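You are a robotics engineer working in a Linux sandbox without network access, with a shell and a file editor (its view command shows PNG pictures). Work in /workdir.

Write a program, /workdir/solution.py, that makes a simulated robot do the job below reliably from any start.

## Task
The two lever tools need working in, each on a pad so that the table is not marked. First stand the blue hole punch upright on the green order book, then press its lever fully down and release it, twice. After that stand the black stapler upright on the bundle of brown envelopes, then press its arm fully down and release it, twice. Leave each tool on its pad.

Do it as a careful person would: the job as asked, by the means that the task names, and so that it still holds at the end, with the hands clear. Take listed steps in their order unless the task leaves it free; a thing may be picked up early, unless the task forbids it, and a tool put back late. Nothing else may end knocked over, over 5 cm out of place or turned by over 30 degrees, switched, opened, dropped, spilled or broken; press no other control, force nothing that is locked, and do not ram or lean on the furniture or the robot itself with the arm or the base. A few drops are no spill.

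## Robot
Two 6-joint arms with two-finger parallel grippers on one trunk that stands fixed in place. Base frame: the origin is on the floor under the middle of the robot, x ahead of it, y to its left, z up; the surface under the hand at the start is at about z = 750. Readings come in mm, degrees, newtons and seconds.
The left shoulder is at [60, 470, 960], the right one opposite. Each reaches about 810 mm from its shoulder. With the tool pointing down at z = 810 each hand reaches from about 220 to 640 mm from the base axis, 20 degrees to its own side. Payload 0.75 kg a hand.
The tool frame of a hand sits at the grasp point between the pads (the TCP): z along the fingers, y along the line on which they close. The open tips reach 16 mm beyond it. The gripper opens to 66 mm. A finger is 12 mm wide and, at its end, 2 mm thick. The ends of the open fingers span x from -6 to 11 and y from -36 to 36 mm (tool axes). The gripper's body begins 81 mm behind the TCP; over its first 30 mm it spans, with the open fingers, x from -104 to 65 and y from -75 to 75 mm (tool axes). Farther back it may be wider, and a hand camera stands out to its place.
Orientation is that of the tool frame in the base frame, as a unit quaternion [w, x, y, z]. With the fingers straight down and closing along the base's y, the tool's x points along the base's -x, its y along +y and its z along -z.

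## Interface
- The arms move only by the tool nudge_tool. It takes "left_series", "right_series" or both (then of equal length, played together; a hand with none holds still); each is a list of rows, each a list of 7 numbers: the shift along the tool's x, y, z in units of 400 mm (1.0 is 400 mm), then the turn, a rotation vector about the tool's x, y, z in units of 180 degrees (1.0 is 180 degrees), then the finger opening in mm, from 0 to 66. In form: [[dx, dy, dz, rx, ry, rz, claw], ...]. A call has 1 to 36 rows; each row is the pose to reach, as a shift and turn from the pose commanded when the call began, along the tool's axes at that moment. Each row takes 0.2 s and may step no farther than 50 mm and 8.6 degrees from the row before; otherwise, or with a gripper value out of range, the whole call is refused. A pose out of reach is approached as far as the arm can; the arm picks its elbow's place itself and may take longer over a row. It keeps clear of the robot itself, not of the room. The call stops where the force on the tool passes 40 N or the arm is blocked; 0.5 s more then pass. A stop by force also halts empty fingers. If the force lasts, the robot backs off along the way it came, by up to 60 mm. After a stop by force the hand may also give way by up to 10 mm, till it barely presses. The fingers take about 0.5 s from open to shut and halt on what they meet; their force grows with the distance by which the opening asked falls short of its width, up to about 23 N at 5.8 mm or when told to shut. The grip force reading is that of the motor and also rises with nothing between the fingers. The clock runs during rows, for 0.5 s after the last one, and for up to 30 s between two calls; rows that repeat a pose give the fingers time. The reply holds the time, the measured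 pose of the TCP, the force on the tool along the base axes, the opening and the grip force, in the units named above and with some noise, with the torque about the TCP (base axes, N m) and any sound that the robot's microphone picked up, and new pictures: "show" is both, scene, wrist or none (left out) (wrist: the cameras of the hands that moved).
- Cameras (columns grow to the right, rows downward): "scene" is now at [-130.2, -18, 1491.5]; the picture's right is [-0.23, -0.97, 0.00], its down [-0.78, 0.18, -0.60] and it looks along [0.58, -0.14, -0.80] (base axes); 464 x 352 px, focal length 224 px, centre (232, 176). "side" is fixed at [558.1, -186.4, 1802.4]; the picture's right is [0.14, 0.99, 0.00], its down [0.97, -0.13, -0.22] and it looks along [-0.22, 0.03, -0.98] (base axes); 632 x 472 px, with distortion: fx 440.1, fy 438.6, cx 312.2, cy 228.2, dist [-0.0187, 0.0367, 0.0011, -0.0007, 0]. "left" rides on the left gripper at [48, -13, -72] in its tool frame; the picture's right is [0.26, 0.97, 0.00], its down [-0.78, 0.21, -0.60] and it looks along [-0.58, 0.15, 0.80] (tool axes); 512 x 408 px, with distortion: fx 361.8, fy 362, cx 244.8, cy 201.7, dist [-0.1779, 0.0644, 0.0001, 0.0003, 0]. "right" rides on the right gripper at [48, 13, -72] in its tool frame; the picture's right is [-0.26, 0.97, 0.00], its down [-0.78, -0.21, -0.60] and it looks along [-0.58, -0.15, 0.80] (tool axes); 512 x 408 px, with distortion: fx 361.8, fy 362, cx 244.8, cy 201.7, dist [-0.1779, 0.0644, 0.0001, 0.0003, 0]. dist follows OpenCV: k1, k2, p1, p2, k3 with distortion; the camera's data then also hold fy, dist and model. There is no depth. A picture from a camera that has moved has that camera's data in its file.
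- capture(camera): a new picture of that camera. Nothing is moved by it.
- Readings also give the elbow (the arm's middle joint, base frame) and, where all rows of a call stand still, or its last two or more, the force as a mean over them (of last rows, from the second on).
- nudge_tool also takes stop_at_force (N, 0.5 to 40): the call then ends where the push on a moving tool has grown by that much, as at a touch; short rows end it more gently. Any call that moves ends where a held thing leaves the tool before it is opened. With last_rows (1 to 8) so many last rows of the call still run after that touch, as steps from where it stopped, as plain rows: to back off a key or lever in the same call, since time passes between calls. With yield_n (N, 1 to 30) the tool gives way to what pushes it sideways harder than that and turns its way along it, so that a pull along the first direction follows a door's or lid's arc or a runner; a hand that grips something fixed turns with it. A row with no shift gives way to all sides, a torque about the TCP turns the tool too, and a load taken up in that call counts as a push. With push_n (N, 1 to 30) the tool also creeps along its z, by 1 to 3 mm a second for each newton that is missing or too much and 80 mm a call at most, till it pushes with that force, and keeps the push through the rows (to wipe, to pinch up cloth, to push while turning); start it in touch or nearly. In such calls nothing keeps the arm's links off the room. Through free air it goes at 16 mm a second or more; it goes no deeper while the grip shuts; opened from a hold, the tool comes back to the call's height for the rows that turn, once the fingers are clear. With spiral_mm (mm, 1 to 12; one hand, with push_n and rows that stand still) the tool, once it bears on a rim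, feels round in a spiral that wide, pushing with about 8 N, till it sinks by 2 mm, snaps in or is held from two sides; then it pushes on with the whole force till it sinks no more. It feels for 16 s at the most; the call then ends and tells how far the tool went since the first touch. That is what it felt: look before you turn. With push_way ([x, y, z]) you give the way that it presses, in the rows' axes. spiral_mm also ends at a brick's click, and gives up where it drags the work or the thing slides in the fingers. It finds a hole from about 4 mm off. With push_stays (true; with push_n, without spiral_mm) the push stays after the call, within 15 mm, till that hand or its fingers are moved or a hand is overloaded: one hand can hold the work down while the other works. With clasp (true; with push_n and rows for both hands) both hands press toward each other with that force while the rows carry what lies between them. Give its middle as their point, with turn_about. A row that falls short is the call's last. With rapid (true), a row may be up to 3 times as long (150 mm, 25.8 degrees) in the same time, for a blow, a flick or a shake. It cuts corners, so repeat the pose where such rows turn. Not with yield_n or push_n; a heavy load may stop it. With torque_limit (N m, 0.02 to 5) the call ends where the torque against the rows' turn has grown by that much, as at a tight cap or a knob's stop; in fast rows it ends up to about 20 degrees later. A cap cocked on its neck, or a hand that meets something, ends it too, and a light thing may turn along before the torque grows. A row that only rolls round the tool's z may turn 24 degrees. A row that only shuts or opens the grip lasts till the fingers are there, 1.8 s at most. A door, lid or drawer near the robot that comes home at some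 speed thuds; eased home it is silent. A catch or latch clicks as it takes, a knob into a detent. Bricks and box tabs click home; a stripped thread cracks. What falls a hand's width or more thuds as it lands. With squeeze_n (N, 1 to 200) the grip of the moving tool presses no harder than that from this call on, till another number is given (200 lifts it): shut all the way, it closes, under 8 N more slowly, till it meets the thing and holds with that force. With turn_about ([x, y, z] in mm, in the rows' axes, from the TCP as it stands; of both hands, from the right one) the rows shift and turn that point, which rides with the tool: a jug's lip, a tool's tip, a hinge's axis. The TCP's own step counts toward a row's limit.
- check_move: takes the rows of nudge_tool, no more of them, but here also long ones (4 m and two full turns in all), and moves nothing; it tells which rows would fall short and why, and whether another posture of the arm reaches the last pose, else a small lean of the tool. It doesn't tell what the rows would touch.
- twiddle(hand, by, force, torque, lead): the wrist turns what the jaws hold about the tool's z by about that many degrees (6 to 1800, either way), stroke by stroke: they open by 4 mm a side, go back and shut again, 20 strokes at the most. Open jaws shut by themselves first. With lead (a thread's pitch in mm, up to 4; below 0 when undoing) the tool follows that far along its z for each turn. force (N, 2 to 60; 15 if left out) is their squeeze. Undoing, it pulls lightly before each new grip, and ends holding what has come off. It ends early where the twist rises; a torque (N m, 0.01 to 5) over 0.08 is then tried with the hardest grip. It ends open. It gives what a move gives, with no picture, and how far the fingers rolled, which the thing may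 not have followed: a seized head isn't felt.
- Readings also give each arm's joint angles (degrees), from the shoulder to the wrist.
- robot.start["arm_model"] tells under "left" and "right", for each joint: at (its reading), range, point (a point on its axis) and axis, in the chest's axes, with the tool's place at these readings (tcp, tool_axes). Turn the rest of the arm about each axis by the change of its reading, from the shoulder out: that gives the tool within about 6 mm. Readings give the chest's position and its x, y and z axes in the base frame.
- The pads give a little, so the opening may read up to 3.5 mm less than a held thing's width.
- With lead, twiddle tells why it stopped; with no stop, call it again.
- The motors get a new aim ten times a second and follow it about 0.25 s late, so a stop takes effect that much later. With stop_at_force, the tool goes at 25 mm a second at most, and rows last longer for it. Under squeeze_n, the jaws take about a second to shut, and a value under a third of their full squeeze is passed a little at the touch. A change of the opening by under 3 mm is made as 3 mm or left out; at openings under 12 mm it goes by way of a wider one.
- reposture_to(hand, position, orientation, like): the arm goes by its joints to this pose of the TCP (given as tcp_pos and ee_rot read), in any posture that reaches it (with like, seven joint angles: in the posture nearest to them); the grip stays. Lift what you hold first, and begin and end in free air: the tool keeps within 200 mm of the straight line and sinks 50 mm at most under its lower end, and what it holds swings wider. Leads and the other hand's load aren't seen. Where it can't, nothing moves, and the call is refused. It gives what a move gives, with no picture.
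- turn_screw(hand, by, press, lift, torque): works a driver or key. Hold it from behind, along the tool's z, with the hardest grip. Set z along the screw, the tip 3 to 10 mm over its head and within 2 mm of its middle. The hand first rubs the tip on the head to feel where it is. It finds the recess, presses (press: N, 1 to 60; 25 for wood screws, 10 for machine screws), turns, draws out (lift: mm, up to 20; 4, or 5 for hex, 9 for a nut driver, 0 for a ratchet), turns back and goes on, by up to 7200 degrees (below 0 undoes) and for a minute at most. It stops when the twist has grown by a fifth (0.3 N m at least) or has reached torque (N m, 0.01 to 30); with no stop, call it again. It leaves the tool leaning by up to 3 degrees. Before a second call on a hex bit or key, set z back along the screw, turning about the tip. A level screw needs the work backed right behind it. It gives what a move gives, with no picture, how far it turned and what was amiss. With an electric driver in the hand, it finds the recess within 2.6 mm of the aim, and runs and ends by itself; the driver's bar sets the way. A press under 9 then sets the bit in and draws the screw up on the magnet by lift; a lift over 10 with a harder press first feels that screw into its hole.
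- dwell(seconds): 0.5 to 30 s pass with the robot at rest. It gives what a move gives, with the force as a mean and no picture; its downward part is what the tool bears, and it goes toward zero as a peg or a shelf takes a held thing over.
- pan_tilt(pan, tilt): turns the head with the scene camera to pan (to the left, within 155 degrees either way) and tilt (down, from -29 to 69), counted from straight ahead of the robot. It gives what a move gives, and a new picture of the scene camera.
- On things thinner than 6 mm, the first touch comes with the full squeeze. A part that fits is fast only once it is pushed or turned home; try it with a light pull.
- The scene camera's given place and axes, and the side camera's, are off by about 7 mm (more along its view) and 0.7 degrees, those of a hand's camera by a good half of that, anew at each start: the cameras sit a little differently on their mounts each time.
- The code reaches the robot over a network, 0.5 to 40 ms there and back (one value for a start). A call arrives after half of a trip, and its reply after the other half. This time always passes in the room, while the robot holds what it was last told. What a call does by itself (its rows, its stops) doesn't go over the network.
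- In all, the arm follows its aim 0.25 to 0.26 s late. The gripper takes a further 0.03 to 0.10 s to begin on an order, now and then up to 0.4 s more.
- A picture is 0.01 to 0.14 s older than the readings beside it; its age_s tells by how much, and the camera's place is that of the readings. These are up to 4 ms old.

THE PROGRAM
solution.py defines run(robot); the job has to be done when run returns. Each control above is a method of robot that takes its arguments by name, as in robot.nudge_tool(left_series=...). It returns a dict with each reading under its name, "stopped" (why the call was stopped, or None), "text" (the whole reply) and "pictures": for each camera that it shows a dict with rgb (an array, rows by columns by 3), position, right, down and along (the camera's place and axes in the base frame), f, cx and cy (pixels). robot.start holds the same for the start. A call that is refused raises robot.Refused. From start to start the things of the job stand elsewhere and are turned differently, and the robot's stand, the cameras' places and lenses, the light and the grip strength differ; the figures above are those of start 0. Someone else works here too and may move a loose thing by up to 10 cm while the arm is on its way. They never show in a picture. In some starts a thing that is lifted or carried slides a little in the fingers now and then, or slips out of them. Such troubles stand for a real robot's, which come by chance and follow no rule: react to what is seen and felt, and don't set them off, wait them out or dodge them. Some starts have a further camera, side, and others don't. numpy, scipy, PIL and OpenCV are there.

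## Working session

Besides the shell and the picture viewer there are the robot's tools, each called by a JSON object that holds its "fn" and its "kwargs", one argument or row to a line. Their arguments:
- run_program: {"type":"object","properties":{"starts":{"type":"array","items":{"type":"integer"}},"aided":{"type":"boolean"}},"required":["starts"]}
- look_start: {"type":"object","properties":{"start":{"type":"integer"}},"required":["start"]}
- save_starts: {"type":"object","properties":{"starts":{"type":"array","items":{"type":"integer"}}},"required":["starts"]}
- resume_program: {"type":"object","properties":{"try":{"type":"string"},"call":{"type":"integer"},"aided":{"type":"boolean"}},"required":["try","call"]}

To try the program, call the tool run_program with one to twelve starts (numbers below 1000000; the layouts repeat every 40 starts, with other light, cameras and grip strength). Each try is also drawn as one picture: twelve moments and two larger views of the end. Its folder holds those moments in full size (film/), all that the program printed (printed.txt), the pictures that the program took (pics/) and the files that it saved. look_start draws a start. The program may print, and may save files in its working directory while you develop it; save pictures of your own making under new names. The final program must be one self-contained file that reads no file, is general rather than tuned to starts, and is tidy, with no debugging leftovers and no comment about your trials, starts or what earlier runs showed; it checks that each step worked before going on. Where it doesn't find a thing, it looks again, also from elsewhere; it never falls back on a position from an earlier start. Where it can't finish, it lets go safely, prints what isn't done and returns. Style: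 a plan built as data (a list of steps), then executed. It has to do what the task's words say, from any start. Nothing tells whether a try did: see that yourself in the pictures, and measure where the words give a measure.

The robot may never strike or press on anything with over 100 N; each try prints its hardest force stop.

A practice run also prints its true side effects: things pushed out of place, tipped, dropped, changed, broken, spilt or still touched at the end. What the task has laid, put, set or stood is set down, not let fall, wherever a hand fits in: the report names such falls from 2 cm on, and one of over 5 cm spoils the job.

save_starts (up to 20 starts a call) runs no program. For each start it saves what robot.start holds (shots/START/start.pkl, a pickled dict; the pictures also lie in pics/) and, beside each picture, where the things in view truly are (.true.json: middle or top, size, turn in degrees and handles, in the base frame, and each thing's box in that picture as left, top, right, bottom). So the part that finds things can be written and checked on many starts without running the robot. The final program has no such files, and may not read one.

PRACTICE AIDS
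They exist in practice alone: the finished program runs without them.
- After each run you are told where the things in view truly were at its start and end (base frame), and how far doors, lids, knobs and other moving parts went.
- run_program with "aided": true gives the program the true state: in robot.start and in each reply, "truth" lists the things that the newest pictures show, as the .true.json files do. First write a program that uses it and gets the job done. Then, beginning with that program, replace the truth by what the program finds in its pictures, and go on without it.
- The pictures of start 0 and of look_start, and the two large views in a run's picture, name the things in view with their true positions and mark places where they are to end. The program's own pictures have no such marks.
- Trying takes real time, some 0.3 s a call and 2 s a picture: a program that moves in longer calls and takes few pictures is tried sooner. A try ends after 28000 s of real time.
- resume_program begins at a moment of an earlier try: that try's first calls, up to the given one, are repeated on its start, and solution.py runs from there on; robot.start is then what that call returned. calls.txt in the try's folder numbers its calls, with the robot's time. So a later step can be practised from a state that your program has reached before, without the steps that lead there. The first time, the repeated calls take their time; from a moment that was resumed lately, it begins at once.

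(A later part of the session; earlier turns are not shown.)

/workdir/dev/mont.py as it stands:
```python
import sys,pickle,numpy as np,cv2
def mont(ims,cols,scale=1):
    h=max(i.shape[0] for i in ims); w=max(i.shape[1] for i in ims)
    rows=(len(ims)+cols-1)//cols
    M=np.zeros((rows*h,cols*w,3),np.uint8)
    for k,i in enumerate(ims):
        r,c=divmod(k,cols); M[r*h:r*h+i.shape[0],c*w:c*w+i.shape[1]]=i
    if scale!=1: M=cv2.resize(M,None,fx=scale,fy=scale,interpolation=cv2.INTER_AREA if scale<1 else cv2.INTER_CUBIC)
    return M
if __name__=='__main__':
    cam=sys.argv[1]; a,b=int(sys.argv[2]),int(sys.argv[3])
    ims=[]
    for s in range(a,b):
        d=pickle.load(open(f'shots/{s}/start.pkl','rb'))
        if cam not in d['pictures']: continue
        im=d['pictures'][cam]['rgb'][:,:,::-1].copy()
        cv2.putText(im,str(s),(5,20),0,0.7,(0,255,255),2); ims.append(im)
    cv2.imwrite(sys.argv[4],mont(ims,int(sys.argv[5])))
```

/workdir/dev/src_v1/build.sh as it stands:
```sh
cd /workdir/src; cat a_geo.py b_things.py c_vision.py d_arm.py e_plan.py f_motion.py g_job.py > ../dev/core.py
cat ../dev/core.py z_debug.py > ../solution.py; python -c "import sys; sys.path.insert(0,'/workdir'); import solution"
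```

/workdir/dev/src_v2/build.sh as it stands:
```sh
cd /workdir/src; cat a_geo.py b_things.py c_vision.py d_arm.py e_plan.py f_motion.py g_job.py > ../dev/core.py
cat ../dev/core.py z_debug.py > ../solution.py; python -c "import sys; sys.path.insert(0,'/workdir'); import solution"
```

```bash
cd /workdir; cat src/e_plan.py src/f_motion.py
```

```text
# ---------------------------------------------------------------- planning

RUN_UP = 65         # from which the fingers go straight onto a tool


@dataclass(frozen=True)
class Hold:
    tool: Tool
    side: str
    grip: Grip

    @cached_property
    def load(self):
        """Points that enclose the hanging thing, in the tool frame."""
        x, y, z = self.tool.thing.size
        box = lattice(*(np.linspace(-side / 2, side / 2, 2 + side // 30) for side in (x, y)), (0, z / 2))
        return (box - self.grip.point) @ aimed(self.grip.heading, self.grip.level_pitch, self.grip.roll)

    def settling(self, R):
        """How the TCP shifts as the thing, hanging in that orientation, comes down flat about its lowest edge."""
        up = R @ aimed(self.grip.heading, self.grip.level_pitch, self.grip.roll)[2]
        lowest = R @ self.load[(self.load @ R[2]).argmin()]
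        return lowest - from_rotvec(np.cross(up, UP)) @ lowest


@dataclass
class Carry:
    hold: Hold
    q: np.ndarray           # the posture at the grip
    p: np.ndarray           # the path of the TCP, from over the grip to over the goal
    R: np.ndarray
    joints: np.ndarray
    states: np.ndarray      # x, y, heading and pitch of the hand along the path
    goal: np.ndarray        # the pose in which the thing is left
    cost: float


def pad_margin(tool, pose, pad_pose):
    """How far the tool's foot keeps inside the pad's edges."""
    foot = (placed(tool.thing.parts[0], pose) - origin(pad_pose)) @ about(2, pad_pose[2])
    return (np.array(tool.pad.size[:2]) / 2 - np.abs(foot[:, :2]).max(0)).min()


def pad_goals(tool, pad_pose):
    """Poses for the tool on its pad, in the middle or a little nearer, each with a cost for leaving little margin."""
    poses = [pad_pose + [-nearer, 0, turn, tool.pad.size[2]] for turn in np.arange(0, 360, 7.5) for nearer in (0, 14)]
    margins = np.array([pad_margin(tool, pose, pad_pose) for pose in poses])
    costs = (margins.max() - margins) / 30 + np.maximum(16 - margins, 0) / 7
    return [(cost + (pad_pose[0] - pose[0]) / 40, pose) for cost, pose in zip(costs, poses)]


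def laden_strain(q, drawing_in=False):
    """Near full stretch the joints' friction under a load passes for a collision, above all as the arm draws in."""
    return strain(q) + 4 * ramp(q[..., 2] - 10 * drawing_in, 66, 42) ** 2


def landings(hold, room, goals):
    """The ways to set the held tool down at one of the goals: (cost, pose of the thing, pitch of the hand)."""
    options = [(cost + tilt / 10, pose, hold.grip.level_pitch + tilt)
               for cost, pose in goals for tilt in hold.tool.landing_tilts]
    p, R = map(np.array, zip(*(hold.grip.on(pose, pitch) for _, pose, pitch in options)))
    extra = laden_strain(postures(hold.side, p, R)).min(-1) + room.crowding(p, R, 22, 8, PALM)
    return sorted(((cost + more, pose, pitch) for (cost, pose, pitch), more in zip(options, extra) if more < np.inf),
                  key=lambda landing: landing[0])


def carry_states(start, end, bow, lead):
    """x, y, heading and pitch from start to end, bowing sideways; a lead over 1 puts the change of pitch off."""
    change = end - start
    s = np.linspace(0, 1, 2 + int(max(np.hypot(*change[:2]) / 14, abs(change[2]) / 4, abs(change[3]) / 2, 2)))
    aside = np.array([-change[1], change[0]]) / max(np.hypot(*change[:2]), 1)
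    xy = start[:2] + np.outer(s, change[:2]) + np.outer(np.sin(np.pi * s), bow * aside)
    return np.c_[xy, start[2] + s * change[2], start[3] + s ** lead * change[3]]


def low_path(hold, states, room):
    """Tool poses that keep hand and load just clear of the room, and the load's height over the table."""
    p, R = np.c_[states[:, :2], np.zeros(len(states))], aimed(states[:, 2], states[:, 3], hold.grip.roll)
    load = carried(hold.load, p, R)
    on_table, on_top = TABLE_Z - load[..., 2].min(-1), -room.clearance(load)
    needed = np.maximum(on_top + np.where(on_top > on_table + 1, *hold.tool.hover), 14 - room.clearance(carried(HAND, p, R)))
    steps = np.arange(len(p))
    p[:, 2] = (needed - 7 * np.abs(steps[:, None] - steps)).max(1)
    return p, R, p[:, 2] - on_table


def best_carry(hold, q, start, landing, room, bound=np.inf):
    """The best path for a held tool from start (x, y, heading, pitch) to a landing, if one costs under the bound."""
    base, goal, pitch = landing
    best = None
    p, R = hold.grip.on(goal, pitch)
    spot = (p - hold.settling(R))[:2]
    turn = wrap(goal[2] + hold.grip.heading - start[2])
    for bow, by, lead in itertools.product((0, 60, -60, 120, -120), (turn, turn - math.copysign(360, turn)), (0.55, 1, 2)):
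        cost = base + abs(bow) / 150 + abs(by) / 200 + lead / 20
        if cost >= bound or abs(by) > 270 or (lead > 0.6 and pitch == start[3]):
            continue
        states = carry_states(start, np.r_[spot, start[2] + by, pitch], bow, lead)
        p, R, height = low_path(hold, states, room)
        joints = follow(hold.side, p, R, q)
        steps = np.abs(np.diff(joints, axis=0, prepend=[q])).max(1)
        if steps[0] > 45 or steps[1:].max() > 20:
            continue
        tilt = states[:, 3] - hold.grip.level_pitch
        excess = height - hold.tool.hover[1]
        cost += 0.5 * laden_strain(joints, np.gradient(joints[:, 2]) > 0.2).max()
        cost += max(excess.max() - 22, 0) / 20 + (excess * tilt).max() / 600
        if cost < bound:
            best, bound = Carry(hold, q, p, R, joints, states, goal, cost), cost
    return best


def cheapest_carry(options, rooms):
    """The best carry among options (hold, posture, start, landing), or None."""
    best = None
    for hold, q, start, landing in sorted(options, key=lambda option: option[3][0])[:400]:
        best = best_carry(hold, q, start, landing, rooms[hold.side], best.cost if best else np.inf) or best
    return best


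def draw_out(thing, pose):
    """How far forward a thing has to go before it can be lifted past the robot's platform."""
    return max(0.0, PLATFORM_FRONT + 28 - placed(thing.parts[0], pose)[:, 0].min())


def plan_carry(tool, pose, goals, rooms, penalties):
    """The best way to take the tool from its pose to one of the goals, or None. Some holds may bear penalties."""
    options = []
    for side, grip in itertools.product(SIDES, tool.grips):
        hold = Hold(tool, side, grip)
        p, R = grip.on(pose)
        way = p - np.outer(np.linspace(0, RUN_UP, 4), R[:, 2])
        turned = np.broadcast_to(R, (len(way), 3, 3))
        cost = grip.cost + rooms[side].crowding(way, turned, 25, 8, PALM).max() + penalties[hold]
        start = np.r_[p[0] + draw_out(tool.thing, pose), p[1], pose[2] + grip.heading, grip.pitch]
        ends = None
        for q in postures(side, p, R):
            joints = follow(side, way, turned, q)
            grip_cost = cost + max(strain(joints).max(), laden_strain(q, True))
            if grip_cost < np.inf and np.abs(np.diff(joints, axis=0)).max() < 30:
                ends = landings(hold, rooms[side], goals) if ends is None else ends
                options += [(hold, q, start, (grip_cost + more, goal, pitch)) for more, goal, pitch in ends]
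    return cheapest_carry(options, rooms)


def plan_stopover(tool, poses, rooms, penalties):
    """A carry to a free place on the table from which the pad is well reached, with the cost of both legs."""
    here, goals = poses[tool.thing], pad_goals(tool, poses[tool.pad])
    places = [here[:2]] + [here[:2] + share * (poses[other][:2] - here[:2])
                           for other in THINGS if other is not tool.thing for share in (0.3, 0.55)]
    x, y, _ = tool.thing.size
    foot = lattice(np.linspace(-x / 2 - 10, x / 2 + 10, 7), np.linspace(-y / 2 - 20, y / 2 + 20, 5), (1,))
    stops = []
    for place, yaw in itertools.product(places, range(0, 360 // len({g.heading % 180 for g in tool.grips}), 45)):
        stop = np.r_[place, yaw, TABLE_Z]
        if place[0] > 330 and rooms["left"].clearance(placed(foot, stop)) > 0:
            onward = plan_carry(tool, stop, goals, rooms, Counter())
            stops += [(onward.cost + 1.5, stop)] if onward else []
    return plan_carry(tool, here, stops, rooms, penalties) if stops else None


@dataclass
class Station:
    """A pose of a hand, with the posture for it."""
    side: str
    p: np.ndarray
    R: np.ndarray
    q: np.ndarray
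    cost: float


def cheapest_station(side, p, R, cost, near):
    """The best among tool poses with costs, for an arm that comes from the posture near."""
    q = postures(side, p, R)
    total = cost[:, None] + strain(q) + np.abs(q - near).max(-1) / 150
    i, j = np.unravel_index(total.argmin(), total.shape)
    return Station(side, p[i], R[i], q[i, j], total[i, j])


def plan_look(side, room, target, distance, near, across=None, avoid=None):
    """A pose from which the hand's camera looks down on the target.

    With across, the view should cross that heading; with avoid, it should differ from that line of sight.
    """
    heading, pitch, roll, stretch = np.array(list(itertools.product(
        range(0, 360, 15), range(30, 115, 10), (0, 90, 180, -90), (1, 0.85, 1.2)))).T
    R = aimed(heading, pitch, roll)
    eye, sight = CAMERAS[side]
    line = R @ sight
    p = target - R @ eye - line * (distance * stretch)[:, None]
    elevation = -np.degrees(np.arcsin(line[:, 2]))
    cost = room.crowding(p, R, 45, 25) + 2 * np.abs(stretch - 1) + (np.maximum(52 - elevation, 0) / 18) ** 2
    ray = target - line[:, None] * (distance * stretch)[:, None, None] * np.linspace(0.4, 1, 6)[:, None]
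    cost[room.clearance(ray) < 15] = np.inf
    if across is not None:
        cost += 3 * ramp(np.abs(line @ about(2, across)[:, 1]), 0.5, 0)
    if avoid is not None:
        cost += 4 * ramp(line @ avoid, 0.75, 1)
    return cheapest_station(side, p, R, cost, near)


def plan_press(tool, pose, side, room, near):
    """The hand's pose with its fingertips on the lever."""
    turn, pitch = np.array(list(itertools.product(range(0, 360, 10), (90, 80, 70, 60, 50, 42, 35, 28)))).T
    R = aimed(pose[2] + turn, pitch, 0)
    p = placed(tool.press_point, pose) - R @ np.array([0, 0, 16.0]) - R[..., 0] * 5 * (pitch < 85)[:, None]
    cost = (90 - pitch) / 50 + room.crowding(p - 25 * UP, R, 25, 8, PALM)
    for height in (40, -45):
        cost = cost + strain(postures(side, p + height * UP, R)).min(-1)
    if tool.press_opening:
        cost = cost + 2.5 * np.sin(np.radians(turn)) ** 2       # the fingertips straddle a narrow arm
    return cheapest_station(side, p, R, cost, near)


def plan_travel(side, room, start, goal):
    """Postures that take an empty hand from start to goal, raising the shoulder as far as the room needs."""
    def room_along(a, b):
        p, R, _, _ = forward(side, np.linspace(a, b, 25))
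        return room.clearance(carried(HAND, p, R)).min()

    def raised(q):
        least = min(room_along(q, q) - 3, 15)
        return [up for up in (q - [0, by, 0, 0, 0, 0] for by in (0, 6, 13, 22, 35))
                if up[1] > min(JOINT_LOW[1], q[1] - 1) and room_along(q, up) >= least]

    routes = [(start[1] - a[1] + goal[1] - b[1], [a, b]) for a in raised(start) for b in raised(goal)]
    routes += [(cost + 100, [a, np.r_[(a[0] + b[0]) / 2, -10, 85, (a[3:] + b[3:]) / 2], b]) for cost, (a, b) in routes]
    for least in (30, min(room_along(start, start), 18) - 3):
        for _, route in sorted(routes, key=lambda r: r[0]):
            if all(room_along(a, b) >= least for a, b in zip(route, route[1:])):
                return route + [goal]
    raise Setback("the %s arm finds no free way" % side)

# ---------------------------------------------------------------- moving an arm

class Arm:
    """One arm. Its joints are soft, so the pose that it is told (aim) leads the one that is wanted (goal)."""

    def __init__(self, robot, side):
        self.robot, self.side = robot, side
        self.opening, self.weight = 66, 0.0
        self.offsets = np.zeros(6)      # of the joints from their readings
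        self.way = np.zeros(6)          # that each joint last went, -1 to 1
        self.read(robot.start)
        self.aim, self.goal = forward(side, self.angles)[:2], self.q
        self.rest = postures(side, SHOULDERS[side] + [150, 0, 10], aimed(0, 90, 0))[0]

    def read(self, reply):
        self.tcp = np.array(reply[self.side + "_tcp_pos"], float)
        self.angles = np.delete(reply[self.side + "_joint angles"], 2) * MIRROR[self.side]
        self.width = reply[self.side + "_gripper_width"]
        self.push = reply[self.side + "_force"][2]
        self.force = np.linalg.norm(reply[self.side + "_force"])
        self.thud = "thud" in str(reply.get("heard"))
        if reply["stopped"]:
            self.aim, self.goal = forward(self.side, self.angles)[:2], self.q
            raise Setback(reply["stopped"])

    def correct(self, offsets):
        self.goal, self.offsets = self.goal + offsets - self.offsets, offsets

    def call(self, control, **arguments):
        try:
            return getattr(self.robot, control)(**arguments)
        except self.robot.Refused as refusal:
            self.goal = self.q
            raise Setback(str(refusal)) from None

    @property
    def q(self):
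        return self.angles + self.offsets

    @property
    def p(self):
        return self.tcp + forward(self.side, self.q)[0] - forward(self.side, self.angles)[0]

    @property
    def R(self):
        return forward(self.side, self.q)[1]

    @property
    def target(self):
        return forward(self.side, self.goal)[0]

    @property
    def miss(self):
        return self.p - self.target

    def at_rest(self):
        return (np.abs(self.q - self.rest) < [5, 5, 5, 12, 12, 12]).all()

    def lead(self, q):
        """Make a posture the goal; gives the angles that the joints have to be told for it."""
        self.way = np.clip(self.way + (q - self.goal) / 0.1, -1, 1)
        self.goal = q
        return q - self.offsets + trailing(self.side, q, self.way, self.weight)

    def glide(self, ps, Rs, openings=None):
        """Go through closely spaced tool poses."""
        path = follow(self.side, np.array(ps), np.array(Rs), self.goal)
        aims = [(*self.aim, self.opening)]
        for q, opening in zip(path, [self.opening] * len(path) if openings is None else openings):
            p, R, _, _ = forward(self.side, self.lead(q))
            aims += [(*pose, opening) for pose in zip(*straight(*aims[-1][:2], p, R, 32, 6.5))]
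        for first in range(1, len(aims), 30):
            p0, R0 = self.aim
            part = aims[first:first + 30]
            rows = [[*map(float, R0.T @ (p - p0) / 400), *map(float, to_rotvec(R0.T @ R) / math.pi), float(opening)]
                    for p, R, opening in part]
            reply = self.call("nudge_tool", **{self.side + "_series": rows + rows[-1:]})
            self.aim, self.opening = part[-1][:2], part[-1][2]
            self.read(reply)

    def move(self, p, R=None, step=20):
        """Go straight to a tool pose."""
        p0, R0, _, _ = forward(self.side, self.goal)
        self.glide(*straight(p0, R0, p, R0 if R is None else R, step, 5))

    def shift(self, by, step=20):
        self.move(self.target + by, step=step)

    def grip(self, opening):
        if opening != self.opening:
            p, R, _, _ = forward(self.side, self.goal)
            self.glide([p] * 3, [R] * 3, [opening] * 3)

    def creep(self, p, step):
        """Go straight to a point in short legs, and stop if something holds the hand back."""
        start, R, _, _ = forward(self.side, self.goal)
        for point in straight(start, R, p, R, step, 5)[0]:
            self.move(point)
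            print("      creep", self.miss.round(1))
            if max(self.miss[2], self.miss @ unit(start - p)) > 5:
                raise Setback("the fingers met something on their way")

    def lower(self, lowest):
        """Go down in small steps till something bears the hand's load, or to the lowest height."""
        while self.target[2] > lowest - 10:
            self.shift(-3 * UP)
            print("      down", self.p[2], self.miss.round(1), self.push)
            if self.miss[2] > 6:
                break

    def release(self, by):
        """Open the fingers gradually, while the hand shifts by so much."""
        self.goal, self.weight = self.q, 0.0
        p, R, _, _ = forward(self.side, self.q)
        count = 6 + int(np.linalg.norm(by) / 6)
        self.glide(np.linspace(p, p + by, count), [R] * count, np.linspace(self.width + 4, min(self.width + 45, 66), count))

    def withdraw(self):
        """Leave a thing: upward if the fingers are at its sides, else back along them."""
        self.shift(RUN_UP * (UP if abs(self.R[2, 1]) < 0.25 else -self.R[:, 2]), step=14)

    def push_home(self, top, stroke, force):
        """Push a lever from its top along its stroke till it stays put under the force.

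        Gives how far down it went, and whether it was heard to come home.
        """
        self.move(top + 14 * UP, step=10)
        yielding, full = give(self.side, self.goal), -stroke[2]
        touch, push, home, free, record = self.p[2], 0, False, [], []
        for depth in np.arange(-11, full + 120, 3):
            aside = np.clip((touch - self.p[2]) / full, 0, 1) * stroke - max(push, 0) * yielding
            self.move(top + np.r_[aside[:2], -depth])
            push, height = self.miss[2] / yielding[2], self.p[2]
            print("      press", (self.p - top).round(1), self.miss.round(1), self.push, round(push, 1), round(self.force))
            record.append((push, height))
            free += [self.miss[2]] * (len(free) < 3)
            home = home or self.thud
            if self.miss[2] < min(np.median(free), 1) + 1.7:
                touch = height
            stays = push > force and all(was - height < 1.5 for less, was in record if less > push - 5)
            if stays or push > 1.5 * force or self.force > 35 or height < top[2] - full - 14:
                break
        print("   pressed", round(touch - self.p[2], 1), round(self.p[2] - top[2], 1), round(push, 1), self.push, round(self.force), home)
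        return touch - self.p[2], home

    def swing(self, q):
        """Go by the joints to a posture, in legs that stay close to the straight line."""
        path = np.linspace(self.q, q, 13)
        p = forward(self.side, path)[0]
        stray = np.linalg.norm(p - np.linspace(p[0], p[-1], len(p)), axis=1).max()
        if stray > 140 or p[:, 2].min() < min(p[0, 2], p[-1, 2]) - 30:
            self.swing(path[6])
            return self.swing(q)
        told = np.clip(self.lead(q), JOINT_LOW - 1, JOINT_HIGH + 1)
        p, R, _, _ = forward(self.side, told)
        *xyz, w = map(float, Rotation.from_matrix(R).as_quat())
        reply = self.call("reposture_to", hand=self.side, position=[float(v) for v in p], orientation=[w, *xyz],
                          like=[float(angle) for angle in np.insert(told * MIRROR[self.side], 2, 0)])
        self.aim = (p, R)
        self.read(reply)

    def travel(self, q, room):
        """Take the empty hand to a posture by a free way."""
        last = self.q
        for posture in plan_travel(self.side, room, self.q, q):
            if np.abs(posture - last).max() > 0.01:
                self.swing(posture)
            last = posture

    def view(self, scene):
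        self.read(self.robot.dwell(seconds=0.5))
        picture = self.robot.capture(camera=self.side)["pictures"][self.side]
        return View(picture, partial(scene.camera, self.side, picture, self.angles), self)
```

```bash
cd /workdir; cat src/g_job.py src/z_debug.py src/build.sh
```

```text
# ---------------------------------------------------------------- the job

WORK_AREA = lattice((300, 520, 740), (-550, -330, -110, 110, 330, 550), (TABLE_Z,))
SURE = {PUNCH: 0.48, STAPLER: 0.48, BOOK: 0.5, ENVELOPES: 0.33}     # least match in the head's picture
SURE_CLOSE_UP = {PUNCH: 0.42, STAPLER: 0.4, BOOK: 0.4, ENVELOPES: 0.3}


class Job:
    def __init__(self, robot):
        self.robot = robot
        self.arms = {side: Arm(robot, side) for side in SIDES}
        self.arm = self.arms["right"]       # the one that moved last
        self.hold = None                    # what that one holds, and how
        self.penalties = Counter()          # for the holds that went wrong
        self.scene = Scene()
        self.poses = self.scene.poses
        self.acquainted = set()             # hands, with the tools that they have looked at from above
        self.refuted = []                   # things, with places where a close look didn't find them
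        self.checked = set()                # the tools seen from close by to stand on their pads
        self.clutter = np.full(Room.SHAPE, 100 / Room.CLUTTER_HEIGHT)

    # ------------------------------------------------------------ knowing the room

    def room(self, side, without=None):
        """The room for one arm, with the other at rest."""
        other = self.arms[SIDES[side == "left"]]
        solids = [thing.solid(pose) for thing, pose in self.poses.items() if thing is not without]
        return Room(self.clutter, solids + arm_bulk(other.side, other.rest))

    def rooms(self, without):
        return {side: self.room(side, without) for side in SIDES}

    def head_view(self, pan=0, tilt=45):
        picture = self.robot.pan_tilt(pan=pan, tilt=tilt)["pictures"]["scene"]
        view = View(picture, partial(self.scene.camera, "scene", picture))
        for arm in self.arms.values():
            for solid in arm_bulk(arm.side, arm.q):
                view.hide(solid)
        return view

    def overviews(self):
        """Pictures of the table from more and more places, and whether each is the plain one from the head."""
        self.rest()
        yield self.head_view(), True
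        for arm in self.arms.values():
            arm.swing(arm.rest + [math.copysign(60, SHOULDERS[arm.side][1]), -15, 0, 0, 0, 0])
        for pan, tilt in ((25, 52), (-25, 52), (0, 36)):
            yield self.head_view(pan, tilt), False
        for (side, arm), x, y in itertools.product(self.arms.items(), (330, 560), (420, 140)):
            spot = np.array([x, math.copysign(y, SHOULDERS[side][1]), TABLE_Z])
            station = plan_look(side, self.room(side), spot, 380, arm.rest)
            if station.cost < np.inf:
                self.go(side, station.q)
                arm.grip(66)
                yield arm.view(self.scene), False

    def take_in(self, view, thing, sighting):
        """Accept a sighting: it tells where the thing is, and a little about the robot."""
        view.hide_thing(thing, sighting)
        view.known.add(thing)
        self.scene.learn(thing, sighting)
        view.camera = view.find_camera()
        for side, arm in self.arms.items():
            arm.correct(self.scene.joint_offsets(side))

    def trust(self, thing, sighting):
        """A sighting counts for less in a place where close looks didn't find the thing."""
        return sighting.match - 0.2 * sum(other is thing and math.dist(sighting.pose[:2], place[:2]) < 45
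                                          for other, place in self.refuted)

    def survey(self):
        """Find the four things and the clutter."""
        found = {}
        for view, plain in self.overviews():
            for thing in (thing for thing in THINGS if thing not in found):
                sightings = [s for s in search(view, thing, WORK_AREA, 112, tries=12) if s.match > SURE[thing]]
                best = max(sightings, key=partial(self.trust, thing), default=None)
                print("   survey", thing.name, *((best.pose.round(), round(best.match, 2), round(best.seen, 2)) if best else ()))
                if best and (self.trust(thing, best) > SURE[thing] - 0.15 or not plain):
                    found[thing] = view.camera.eye
                    self.take_in(view, thing, best)
            if plain:
                uv = view.project(Room.cells())
                other = (sample(view.wood, uv) < 0.5) & (sample(view.clear, uv) > 0)
                self.clutter = cv2.morphologyEx(other.astype(np.uint8), cv2.MORPH_OPEN, np.ones((4, 4), np.uint8))
            if len(found) == len(THINGS):
                break
        for thing in THINGS:
            if thing not in found:
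                self.scene.assume(thing, None)
        for tool in TOOLS:
            if tool.thing in found and tool.pad in found:
                self.raise_onto_pad(tool, found[tool.thing])
        self.checked.clear()

    def raise_onto_pad(self, tool, eye):
        """A tool that was taken to stand on the table may be on its pad, a little nearer along the line of sight."""
        pose, pad_pose = self.poses[tool.thing], self.poses[tool.pad]
        x, y, _ = raised = origin(pose) + (eye - origin(pose)) * tool.pad.size[2] / (eye[2] - TABLE_Z)
        if (np.abs((raised - origin(pad_pose)) @ about(2, pad_pose[2]))[:2] < np.array(tool.pad.size[:2]) / 2).all():
            self.scene.assume(tool.thing, np.array([x, y, pose[2], TABLE_Z + tool.pad.size[2]]))

    def need(self, *things):
        missing = [thing.name for thing in things if thing not in self.poses]
        if missing:
            raise Setback("can't find the " + " or the ".join(missing))

    def go(self, side, q):
        """Take one arm to a posture, with the other at rest."""
        for arm in self.arms.values():
            if arm.side != side and not arm.at_rest():
                arm.travel(arm.rest, self.room(arm.side))
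        self.arm = self.arms[side]
        self.arm.travel(q, self.room(side))

    def sight(self, view, thing):
        """Look for a thing in a hand's view, around where it should be; true if it is found."""
        pose = self.poses[thing]
        for radius, least in ((40, SURE_CLOSE_UP[thing] + 0.1), (128, SURE_CLOSE_UP[thing])):
            sightings = search(view, thing, [origin(pose)], radius, tries=4) + [fit(view, thing, pose)]
            best = max(sightings, key=lambda s: s.match + 0.08 * (abs(wrap(s.pose[2] - pose[2], thing.symmetry)) < 30))
            print("   look", thing.name, best.pose.round(), round(best.match, 2), [round(o.match, 2) for o in sightings], round(best.seen, 2))
            if best.match > least - 0.12 * same_place(best.pose, pose, 12):
                self.take_in(view, thing, best)
                return True
        return False

    def glance(self, view):
        """Take in the other things that happen to be well seen in their places."""
        for thing in (thing for thing in THINGS if thing in self.poses and thing not in view.known):
            ray = origin(self.poses[thing]) - view.camera.eye
            if np.linalg.norm(ray) < 600 and unit(ray)[2] < -0.55 and unit(ray) @ view.camera.axes[:, 2] > 0.75:
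                sighting = fit(view, thing, self.poses[thing])
                print("   glance", thing.name, sighting.pose.round(), round(sighting.match, 2), round(sighting.seen, 2))
                if sighting.match > SURE_CLOSE_UP[thing] + 0.1 and same_place(sighting.pose, self.poses[thing], 20):
                    self.take_in(view, thing, sighting)

    def look(self, side, thing, distance, near, across=None):
        """Sight a thing with a hand's camera, from a second side if need be; gives the view in which it is found."""
        avoid = None
        for _ in range(2):
            target = origin(self.poses[thing]) + 0.4 * thing.size[2] * UP
            station = plan_look(side, self.room(side), target, distance, near, across, avoid)
            if station.cost == np.inf:
                break
            self.go(side, station.q)
            self.arm.grip(66)
            view = self.arm.view(self.scene)
            if self.sight(view, thing):
                self.glance(view)
                return view
            avoid = station.R @ CAMERAS[side][1]
        return None

    def locate(self, side, thing, distance, near, across=None):
        """Like look, for a thing that has to be found."""
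        view = self.look(side, thing, distance, near, across)
        if view is None:
            self.refuted.append((thing, self.poses[thing]))
            raise Setback("the %s isn't where it was" % thing.name)
        return view

    # ------------------------------------------------------------ standing a tool on its pad

    def stand(self, tool):
        """Bring the tool onto its pad, and see from close by that it stands well there."""
        self.need(tool.thing, tool.pad)
        for _ in range(4):
            if self.poses[tool.thing][3] > TABLE_Z and (tool in self.checked or self.inspect(tool)):
                return
            carry = self.carry_over(self.pick_up(tool))
            self.put_down()
            self.scene.assume(tool.thing, carry.goal)
        raise Setback("the %s doesn't get onto the %s" % (tool.thing.name, tool.pad.name))

    def choose_carry(self, tool, favourite=None):
        rooms, penalties = self.rooms(without=tool.thing), self.penalties.copy()
        penalties[favourite] -= 1
        carry = plan_carry(tool, self.poses[tool.thing], pad_goals(tool, self.poses[tool.pad]), rooms, penalties)
        if carry is None or carry.cost > 4:
            detour = plan_stopover(tool, self.poses, rooms, penalties)
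            if detour and (carry is None or detour.cost < carry.cost):
                return detour
        if carry is None:
            raise Setback("no way found to carry the " + tool.thing.name)
        return carry

    def prepare(self, tool, favourite):
        """Plan the carry, and sight the pad and the tool with the hand that is to do it."""
        thing = tool.thing
        carry = self.choose_carry(tool, favourite)
        for _ in range(4):
            hold = carry.hold
            if (hold.side, tool) not in self.acquainted and self.poses[thing][3] == TABLE_Z:
                self.look(hold.side, tool.pad, 280, carry.joints[-1])
                self.locate(hold.side, thing, 320, self.arms[hold.side].rest)
                self.acquainted.add((hold.side, tool))
            before = self.poses[thing]
            self.locate(hold.side, thing, 225, carry.q)
            carry = self.choose_carry(tool, hold)
            print("   plan", carry.hold.side, round(carry.hold.grip.heading), round(carry.hold.grip.pitch), round(carry.hold.grip.roll), carry.goal.round(), round(carry.cost, 1), carry.q.round(), carry.joints[-1].round(), "z", (carried(carry.hold.load, carry.p, carry.R)[..., 2].min(-1) - 750)[::3].round())
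            if carry.hold.side == hold.side and same_place(before, self.poses[thing], 25):
                break
        return carry

    def pick_up(self, tool):
        """Grip the tool and lift it; gives the carry that is to follow."""
        thing, hold, doubted = tool.thing, None, None
        for _ in range(4):
            carry = self.prepare(tool, hold)
            hold, pose = carry.hold, self.poses[thing]
            if self.close_in(carry, sure=doubted is not None and same_place(doubted, pose, 15)):
                break
            doubted = pose
        else:
            raise Setback("the %s doesn't stay in its place" % thing.name)
        arm = self.arm
        self.checked.discard(tool)
        self.penalties[hold] += 1
        self.scene.assume(thing, self.poses[thing])
        p, R = hold.grip.on(self.poses[thing])
        arm.move(p - 36 * R[:, 2], R)
        arm.creep(p, step=5)
        arm.grip(0)
        print("   closed", arm.width, arm.miss.round(1))
        if not tool.held_width[0] < arm.width < 45:
            raise Setback("the fingers missed the " + thing.name)
        self.hold, arm.weight = hold, tool.weight
        if draw_out(thing, pose):
            arm.shift(8 * UP, step=8)
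            arm.shift([draw_out(thing, pose), 0, 0], step=10)
        arm.move(carry.p[0], carry.R[0], step=10)
        print("   lifted", arm.width, arm.miss.round(1))
        self.check_hold()
        return carry

    def close_in(self, carry, sure):
        """Bring the fingers just short of the tool. Unless its place is sure, stop if it isn't seen there."""
        hold, thing = carry.hold, carry.hold.tool.thing
        pose = self.poses[thing]
        p, R = hold.grip.on(pose)
        way = p - np.outer((0, RUN_UP / 2, RUN_UP), R[:, 2])
        self.go(hold.side, follow(hold.side, way, np.array([R] * 3), carry.q)[-1])
        self.arm.grip(hold.tool.opening)
        self.arm.creep(p - 42 * R[:, 2], step=8)
        view = self.arm.view(self.scene)
        sighting = fit(view, thing, pose)
        print("   close", 42, (sighting.pose - pose)[:3].round(), round(sighting.match, 2), round(sighting.seen, 2))
        if sighting.match > 0.6 * np.clip(sighting.seen, 0.4, 0.6) and same_place(sighting.pose, pose, 15):
            self.take_in(view, thing, sighting)
            return True
        if not sure:
            self.arm.move(way[-1])
        return sure

    def check_hold(self):
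        tool = self.hold.tool
        if not tool.held_width[0] < self.arm.width < tool.held_width[1]:
            raise Setback("the %s isn't properly in the fingers" % tool.thing.name)

    def carry_over(self, carry):
        """Take the held tool over its goal, following the pad if that has been moved; gives the carry as it ended."""
        arm, hold = self.arm, carry.hold
        halt = (np.linalg.norm(carry.p[:, :2] - carry.p[-1, :2], axis=1) > 170).sum()
        for leg in filter(len, np.split(np.arange(len(carry.p)), [halt])):
            arm.glide(carry.p[leg], carry.R[leg])
            print("   carried", arm.width, arm.miss.round(1))
            self.check_hold()
            if carry.goal[3] > TABLE_Z and self.pad_has_moved():
                room = self.room(arm.side, without=hold.tool.thing)
                ends = landings(hold, room, pad_goals(hold.tool, self.poses[hold.tool.pad]))
                onward = cheapest_carry([(hold, arm.q, carry.states[leg[-1]], end) for end in ends], {arm.side: room})
                if onward is None:
                    raise Setback("the %s has moved out of this hand's reach" % hold.tool.pad.name)
                return self.carry_over(onward)
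        self.penalties[hold] -= 1
        return carry

    def pad_has_moved(self):
        """Look at the pad past the held tool, and take up its new place if it has one."""
        pad, pose = self.hold.tool.pad, self.poses[self.hold.tool.pad]
        view = self.head_view()
        view.hide(np.vstack([carried(self.hold.load * 1.15, self.arm.p + rise * UP, self.arm.R) for rise in (0, 35)]))
        old, new = fit(view, pad, pose), search(view, pad, [origin(pose)], 120)[0]
        print("   pad", (new.pose - pose).round(), round(old.match, 2), round(new.match, 2), round(new.seen, 2))
        if new.match < 0.8 * SURE[pad] or same_place(new.pose, pose, 28):
            return False
        if same_place(old.pose, pose, 28) and old.match > 0.8 * new.match:
            return False
        self.scene.assume(pad, new.pose)
        return True

    def put_down(self):
        """Lower the held tool till it is borne, open the fingers as it settles flat, and take the hand away."""
        arm, hold = self.arm, self.hold
        arm.lower(TABLE_Z + hold.grip.point[2] - 15)
        print("   set", arm.p.round(1), arm.miss.round(1), arm.push, arm.width)
        self.hold = None
        arm.release(hold.settling(arm.R))
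        arm.withdraw()

    def stands_well(self, tool, lenience=0):
        pose, pad_pose = self.poses[tool.thing], self.poses[tool.pad]
        margin, off = pad_margin(tool, pose, pad_pose) + lenience, math.dist(pose[:2], pad_pose[:2]) - lenience
        return (margin > 2 and off < 36) or (margin > -6 and off < 15)

    def inspect(self, tool):
        """Sight the tool and its pad from close by; true if it stands well on the pad."""
        thing = tool.thing
        view = self.locate(self.arm.side, thing, 320, self.arm.q, self.poses[thing][2] if thing is STAPLER else None)
        if tool.pad not in view.known:
            self.sight(view, tool.pad)
        print("   inspect", self.poses[tool.pad].round(), 0, 0, "margin", round(pad_margin(tool, self.poses[thing], self.poses[tool.pad])), "off", (self.poses[thing] - self.poses[tool.pad]).round())
        if self.stands_well(tool):
            self.checked.add(tool)
        return tool in self.checked

    # ------------------------------------------------------------ working a lever

    def press(self, tool):
        """Press the lever down to its stop and let it come back up."""
        self.stand(tool)
        thing = tool.thing
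        rooms = self.rooms(without=thing)
        station = min((plan_press(tool, self.poses[thing], side, rooms[side], arm.q) for side, arm in self.arms.items()),
                      key=lambda option: option.cost + 1.5 * (option.side != self.arm.side))
        if station.cost < np.inf:
            self.locate(station.side, thing, 210, station.q)
            if not self.stands_well(tool, lenience=8):
                raise Setback("the %s has moved on its pad" % thing.name)
            station = plan_press(tool, self.poses[thing], station.side, rooms[station.side], station.q)
        if station.cost == np.inf:
            raise Setback("the lever of the %s is out of reach" % thing.name)
        way = station.p + np.outer((0, 20, 40), UP)
        self.go(station.side, follow(station.side, way, np.array([station.R] * 3), station.q)[-1])
        self.arm.grip(tool.press_opening)
        stroke = about(2, self.poses[thing][2]) @ tool.stroke
        travel, home = self.arm.push_home(station.p, stroke, tool.press_force)
        self.arm.move(way[-1], step=12)
        if not (0.25 if home else 0.5) < travel / -stroke[2] < 1.7:
            raise Setback("the lever of the %s went %d mm, not %d" % (thing.name, travel, -stroke[2]))

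    # ------------------------------------------------------------ ending

    def rest(self):
        """Take both hands clear of the table."""
        for arm in sorted(self.arms.values(), key=lambda a: a is not self.arm):
            if not arm.at_rest():
                arm.travel(arm.rest, self.room(arm.side))

    def confirm(self):
        """With the hands clear, see that both tools are still on their pads."""
        self.survey()
        for tool in TOOLS:
            self.need(tool.thing, tool.pad)
            if pad_margin(tool, self.poses[tool.thing], self.poses[tool.pad]) < -8:
                self.stand(tool)
        self.rest()

    def get_clear(self):
        """Put down whatever is held, and take the hand away from what it may touch."""
        arm = self.arm
        for _ in range(3):
            try:
                if self.hold and arm.width > 3:
                    return self.put_down()
                self.hold, arm.weight = None, 0
                if arm.opening == 0 and arm.width > 3:
                    arm.release(np.zeros(3))
                if self.poses and carried(FINGERS, arm.p, arm.R)[:, 2].min() < TABLE_Z + 100:
                    arm.withdraw()
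                return
            except Setback as setback:
                print("setback (getting clear):", setback)


PLAN = [
    ("find the tools and the pads", Job.survey),
    ("stand the hole punch on the order book", Job.stand, PUNCH_TOOL),
    ("press the hole punch a first time", Job.press, PUNCH_TOOL),
    ("press the hole punch a second time", Job.press, PUNCH_TOOL),
    ("stand the stapler on the envelopes", Job.stand, STAPLER_TOOL),
    ("press the stapler a first time", Job.press, STAPLER_TOOL),
    ("press the stapler a second time", Job.press, STAPLER_TOOL),
    ("see that each tool is left on its pad", Job.confirm),
]


def attempt(job, what, action, *arguments, tries=6):
    """Do one step; after a setback, get clear, look over the table anew and try again."""
    for done in range(tries):
        try:
            if done and action is not Job.rest:
                job.survey()
            action(job, *arguments)
            return True
        except Setback as setback:
            print("setback (%s): %s" % (what, setback))
            job.get_clear()
    return False


def run(robot):
    job = Job(robot)
    for number, step in enumerate(PLAN):
        if not attempt(job, *step):
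            attempt(job, "take the hands clear", Job.rest, tries=2)
            print("not done:", "; ".join(what for what, *_ in PLAN[number:]))
            return
        print("done:", step[0])


# ---- development recorder
import pickle as _pickle, traceback as _tb, builtins as _b, time as _time
np.set_printoptions(suppress=True, linewidth=200, legacy='1.25')
_run = run
_lines = []
def print(*a):
    s = ' '.join(str(x) for x in a)
    _lines.append(s)
    if not s.startswith(('   ', 'done')): _b.print(s[:200])
class _Rec:
    def __init__(s, robot):
        s._r = robot; s.Refused = robot.Refused; s.start = robot.start; s.log = [('start', {}, robot.start)]
    def __getattr__(s, name):
        def call(**kw):
            try: rep = getattr(s._r, name)(**kw)
            except s.Refused as e:
                s.log.append((name, kw, str(e))); print('   REFUSED', name, e); raise
            s.log.append((name, kw, rep))
            heard = [l for l in rep['text'].split('\n') if l.startswith('heard')]
            if heard or rep['stopped']: print('   !! call', len(s.log) - 1, name, rep.get('clock'), heard, rep['stopped'] or '')
            if rep.get('pictures'):
                print('   PIC call', len(s.log) - 1, rep.get('clock', ''), list(rep['pictures']), ' | '.join('%s %s %d t%s' % (t['name'][:4], ','.join('%d' % v for v in t['centre']), t['yaw'], t.get('tilt')) for t in rep.get('truth') or [] if t['name'] in [x.name for x in THINGS]))
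            return rep
        return call
def run(robot):
    rec = _Rec(robot); t = _time.process_time()
    try: _run(rec)
    except Exception: print('CRASH'); _lines.append(_tb.format_exc()); _b.print(_tb.format_exc()[-500:])
    finally:
        _pickle.dump(rec.log, open('log.pkl', 'wb'))
        _lines.append('cpu %.0f' % (_time.process_time() - t))
        open('debug.txt', 'w').write('\n'.join(_lines) + '\n')
cd /workdir/src; cat a_geo.py b_things.py c_vision.py d_arm.py d2_scene.py e_plan.py f_motion.py g_job.py > ../dev/core.py
cat ../dev/core.py z_debug.py > ../solution.py; python -c "import sys; sys.path.insert(0,'/workdir'); import solution"
```

```bash
cd /workdir/dev; cat summ.py brief.sh vs.py ed.py; ls; ls ../runs | tail -30
```

```text
import sys,glob,re
for d in sorted(sum([glob.glob(f'/workdir/runs/{a}*') for a in sys.argv[1:]],[]),key=lambda d:(d.split('_')[0],int(d.split('start')[1]))):
    out=[]
    for l in open(d+'/debug.txt'):
        w=l.split(); n=re.findall(r'-?\d+\.?\d*',l)
        if l.startswith('   plan'): plan=f'{w[1][0]}{w[3]}'
        if l.startswith('   close '): out.append('c' if float(w[-2])>.6*min(max(float(w[-1]),.4),.6) else '?')
        if l.startswith('   closed'): out.append(f'G{plan}')
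        if l.startswith('   inspect'): out.append(f'[m{n[6]} {float(n[7]):.0f},{float(n[8]):.0f}]')
        if l.startswith('   pressed'): out.append(f'P{float(w[1]):.0f}/{float(w[2]):.0f}/{float(w[3]):.0f}/{w[5] if len(w)>5 else ""}')
        if l.startswith('setback'): out.append('!!'+l.split('): ',1)[1][:22].strip()+'!!')
        if l.startswith('not done') or l.startswith('CRASH'): out.append('FAILED')
        if l.startswith('done: press') and 'punch a second' in l: out.append('|')
        if l.startswith('cpu'): out.append(l.strip())
    print(d.split('/')[-1].replace('start',''),' '.join(out))
# usage: brief.sh runprefix start [maxlines]
grep -v -E '^      (down|creep|press)|^   (carried|lifted)' /workdir/runs/$1_start$2/debug.txt | sed -E 's/^   //; s/ \| (orde|bund) [^|]*//g; s/ +/ /g; s/\. / /g; s/\.\]/]/g; s/\[0\.[0-9]+, [^]]*\]//; s/PIC call/P/' | cut -c1-150 | sed -n "${3:-1},${4:-200}p"
import sys; sys.path.insert(0,'/workdir/dev')
from core import *
import pickle,glob,types
from mont import mont
np.set_printoptions(suppress=True,linewidth=200,precision=1)
BY={t.name:t for t in THINGS}; ZC={PUNCH:19,STAPLER:16,BOOK:6,ENVELOPES:7}
def truepose(T,th):
    t=T[th.name]; z=t['centre'][2]-ZC[th]
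    return np.array([*t['centre'][:2],t['yaw'],750. if z<756 else 750.+(13 if th is PUNCH else 14)])
def allviews(*pre):
    for f in sorted(f for a in pre for f in glob.glob(f'/workdir/runs/{a}*/views.pkl')): yield from pickle.load(open(f,'rb'))
def mk(o): return View(o['pic'],lambda:Camera(**o['camera']),o['arm'])
def draw(v,th,ss,text='',size=(350,285),ev=False):
    src=np.repeat(v.evidence[th][...,None]*255,3,2) if ev else 255*(v.rgb[...,::-1]/255)**.7
    im=(src*(.65+.35*v.clear[...,None])).astype(np.uint8)
    for s,col in zip(ss,((255,0,255),(0,255,0))):
        X,n=outline(v,th,s.pose,s.error)
        for u in np.clip(v.project(placed(X,s.pose),s.error),-1e4,1e4): cv2.circle(im,(int(round(u[0])),int(round(u[1]))),1,col,-1)
    im=cv2.resize(im,size,interpolation=cv2.INTER_AREA)[::-1,::-1].copy(); cv2.putText(im,text,(3,14),0,.5,(0,255,255),1); return im
def edit(p,pairs):
    p='/workdir/src/'+p; s=open(p).read()
    for a,b in pairs:
        if isinstance(a,tuple):
            i=s.index(a[0]); j=s.index(a[1],i) if a[1] else len(s); s=s[:i]+b+s[j:]
        else:
            assert s.count(a)==1,(p,a,s.count(a)); s=s.replace(a,b)
    open(p,'w').write(s)
__pycache__
allviews.py
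brief.sh
calmodel.py
calmodel2.py
calmodel3.py
camfit.py
cams.pkl
closeups.py
core.py
core3.py
core_v2.py
crops.py
data.py
ed.py
fit0.py
force.py
force2.py
inhand.py
kin.py
lag2.py
lag3.py
lagfit.py
m1.png
m2.png
mont.py
mot.py
overlay.py
padvar.py
press.py
rect.py
replay.pkl
replay.py
score.py
shape.py
shapes.json
showclose.py
solution_v2.py
src_v1
src_v2
stiff.py
summ.py
t1.py
t10.py
t11.py
t12.py
t13.py
t2.py
t3.py
t4.py
t5.py
t6.py
t7.py
t8.py
t9.py
tp.py
tr.py
tr2.py
tv.py
v.py
v2.py
vis.py
vs.py
z.py
013_start14
013_start15
013_start16
013_start18
013_start19
013_start20
013_start21
013_start22
013_start23
013_start24
013_start25
013_start26
014_start15
014_start19
014_start26
014_start27
014_start28
014_start9
015_start17
015_start29
015_start30
015_start31
015_start32
015_start33
015_start34
015_start35
015_start36
015_start37
015_start38
015_start39
```

```bash
cd /workdir/dev; cat showclose.py; sh brief.sh 015 38 1 60
```

```text
# rerun the job's pictures through the Scene and draw the close-in views with a low match
import sys; sys.path.insert(0,'/workdir/dev')
import core, types, pickle, glob, re
from core import *
from mont import mont
np.set_printoptions(suppress=True,linewidth=200,precision=1)
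class Replay:
    """feeds the recorded replies back; the program is deterministic given them"""
    class Refused(Exception): pass
    def __init__(s,L): s.L=L; s.i=0; s.start=L[0][2]
    def __getattr__(s,name):
        def call(**kw):
            s.i+=1
            if s.i>=len(s.L) or s.L[s.i][0]!=name: raise StopIteration
            if isinstance(s.L[s.i][2],str): raise s.Refused(s.L[s.i][2])
            return s.L[s.i][2]
        return call
def one(d):
    cv2.setNumThreads(1); L=pickle.load(open(d+'/log.pkl','rb')); rb=Replay(L); out=[]; core.print=lambda *a:None
    view0=Arm.view
    def view(self,scene):
        v=view0(self,scene); out.append(dict(run=d.split('/')[-1],i=rb.i,caller=sys._getframe(1).f_code.co_name,pic=L[rb.i][2]['pictures'][self.side],camera=v.camera,arm=types.SimpleNamespace(p=self.p,R=self.R,width=self.width),poses={t.name:p.copy() for t,p in scene.poses.items()},truth={t['name']:t for t in L[rb.i][2].get('truth') or []},thing=getattr(sys._getframe(1).f_locals.get('thing'),'name',None))); return v
    Arm.view=view
    try: run(rb)
    except (StopIteration,RuntimeError): pass
    Arm.view=view0
    for o in out: o['camera']=dict(vars(o['camera']))
    return d,out,rb.i,len(L)
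if __name__=='__main__':
    import multiprocessing as mp
    ds=sorted(d for a in sys.argv[1:] for d in glob.glob(f'/workdir/runs/{a}*'))
    with mp.Pool(2) as P:
        for d,out,i,n in P.imap_unordered(one,ds):
            pickle.dump(out,open(d+'/views.pkl','wb'))
            if i<n-1: print(d,'diverged at',i,n)
P 5 8.2 ['scene'] hole 270,-148,769 8 t0| stap 316,29,766 -127 t0
survey hole punch [ 265 -150 9 750] 0.74 0.72
survey stapler [ 312 29 -127 750] 0.81 1.0
survey order book [ 505 -113 89 750] 0.9 1.0
survey bundle of envelopes [516 126 163 750] 0.7 1.0
done: find the tools and the pads
P 9 ['right'] hole 270,-148,769 8 t0| stap 316,29,766 -127 t0
look order book [ 508 -108 92 750] 0.8  0.79
P 12 ['right'] hole 270,-148,769 8 t0| stap 316,29,766 -127 t0
look hole punch [ 269 -145 9 750] 0.76  1.0
glance stapler [ 305 32 -125 750] 0.48 0.39
glance order book [ 503 -107 91 750] 0.85 1.0
P 15 ['right'] hole 270,-148,769 8 t0| stap 316,29,766 -127 t0
look hole punch [ 271 -146 9 750] 0.74  0.99
plan right 90 17 90 [ 512 -111 360 763] -0.6 [ 23 35 137 102 71 -81] [ 17 48 88 92 68 -45] z [13 14 29 29 29 29 29]
P 22 ['right'] hole 316,-201,769 4 t0| stap 316,29,766 -127 t0
close 42 [-6 25 33] -0.0 0.66
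P 27 ['right'] hole 301,-202,769 -3 t0| stap 316,29,766 -127 t0
look hole punch [ 306 -199 -2 750] 0.81  0.68
plan right 90 17 90 [ 512 -111 360 763] -0.6 [ 23 35 137 102 71 -81] [ 17 48 88 92 68 -45] z [13 14 29 29 29 29 29]
!! call 28 reposture_to 43.6 ['heard: thud'] 
setback (stand the hole punch on the order book): the fingers met something on their way
P 37 55.2 ['scene'] hole 252,-515,896 -2 t46| stap 316,29,766 -127 t0
survey hole punch
survey stapler [ 317 32 -127 750] 0.85 1.0
survey order book [ 509 -110 89 750] 0.9 1.0
survey bundle of envelopes [521 129 163 750] 0.7 1.0
P 40 67.9 ['scene'] hole 117,-669,942 -62 t49| stap 316,29,766 -127 t0
survey hole punch
P 41 73.0 ['scene'] hole 117,-670,944 -62 t49| stap 316,29,766 -127 t0
survey hole punch
P 42 78.0 ['scene'] hole 117,-670,945 -62 t49| stap 316,29,766 -127 t0
survey hole punch
P 49 ['left'] hole 257,-511,899 -1 t45| stap 316,29,766 -127 t0
survey hole punch
P 52 ['left'] hole 257,-511,898 0 t45| stap 316,29,766 -127 t0
survey hole punch
P 55 ['left'] hole 257,-511,898 0 t45| stap 316,29,766 -127 t0
survey hole punch
P 58 ['left'] hole 257,-510,897 0 t45| stap 316,29,766 -127 t0
survey hole punch
P 65 ['right'] hole 264,-475,939 -1 t36| stap 316,29,766 -127 t0
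survey hole punch [ 305 -467 -180 750] 0.48 0.82
P 68 ['right'] hole 317,-405,797 161 t8| stap 316,29,766 -127 t0
look hole punch [ 310 -414 163 750] 0.45  0.77
look hole punch [ 310 -414 163 750] 0.45  0.77
plan right 90 17 90 [ 513 -111 270 763] 0.2 [ 41 45 104 -32 100 -107] [ 58 43 101 -108 60 -126] z [13 13 13 13 13 28 29 29 29 29]
P 72 ['right'] hole 335,-360,797 146 t8| stap 316,29,766 -127 t0
look hole punch [ 326 -364 148 750] 0.46  0.77
look hole punch [ 326 -364 148 750] 0.46  0.77
plan right 111 24 -85 [ 513 -111 269 763] 1.8 [ 46 44 97 -30 99 75] [ 50 38 115 -144 54 79] z [13 13 13 13 15 23 27 29 29 29 29]
P 76 ['right'] hole 310,-378,842 -58 t65| stap 316,29,766 -127 t0
look hole punch [ 276 -413 31 750] 0.27  0.76
look hole punch [ 286 -421 121 750] 0.3  0.83
P 79 ['right'] hole 325,-379,843 18 t65| stap 316,29,766 -127 t0
look hole punch [ 366 -415 -163 750] 0.33  0.82
look hole punch [ 366 -415 17 750] 0.35  0.76
setback (stand the hole punch on the order book): the hole punch isn't where it was
P 82 164.5 ['scene'] hole 250,-517,894 1 t45| stap 316,29,766 -127 t0
survey hole punch
```

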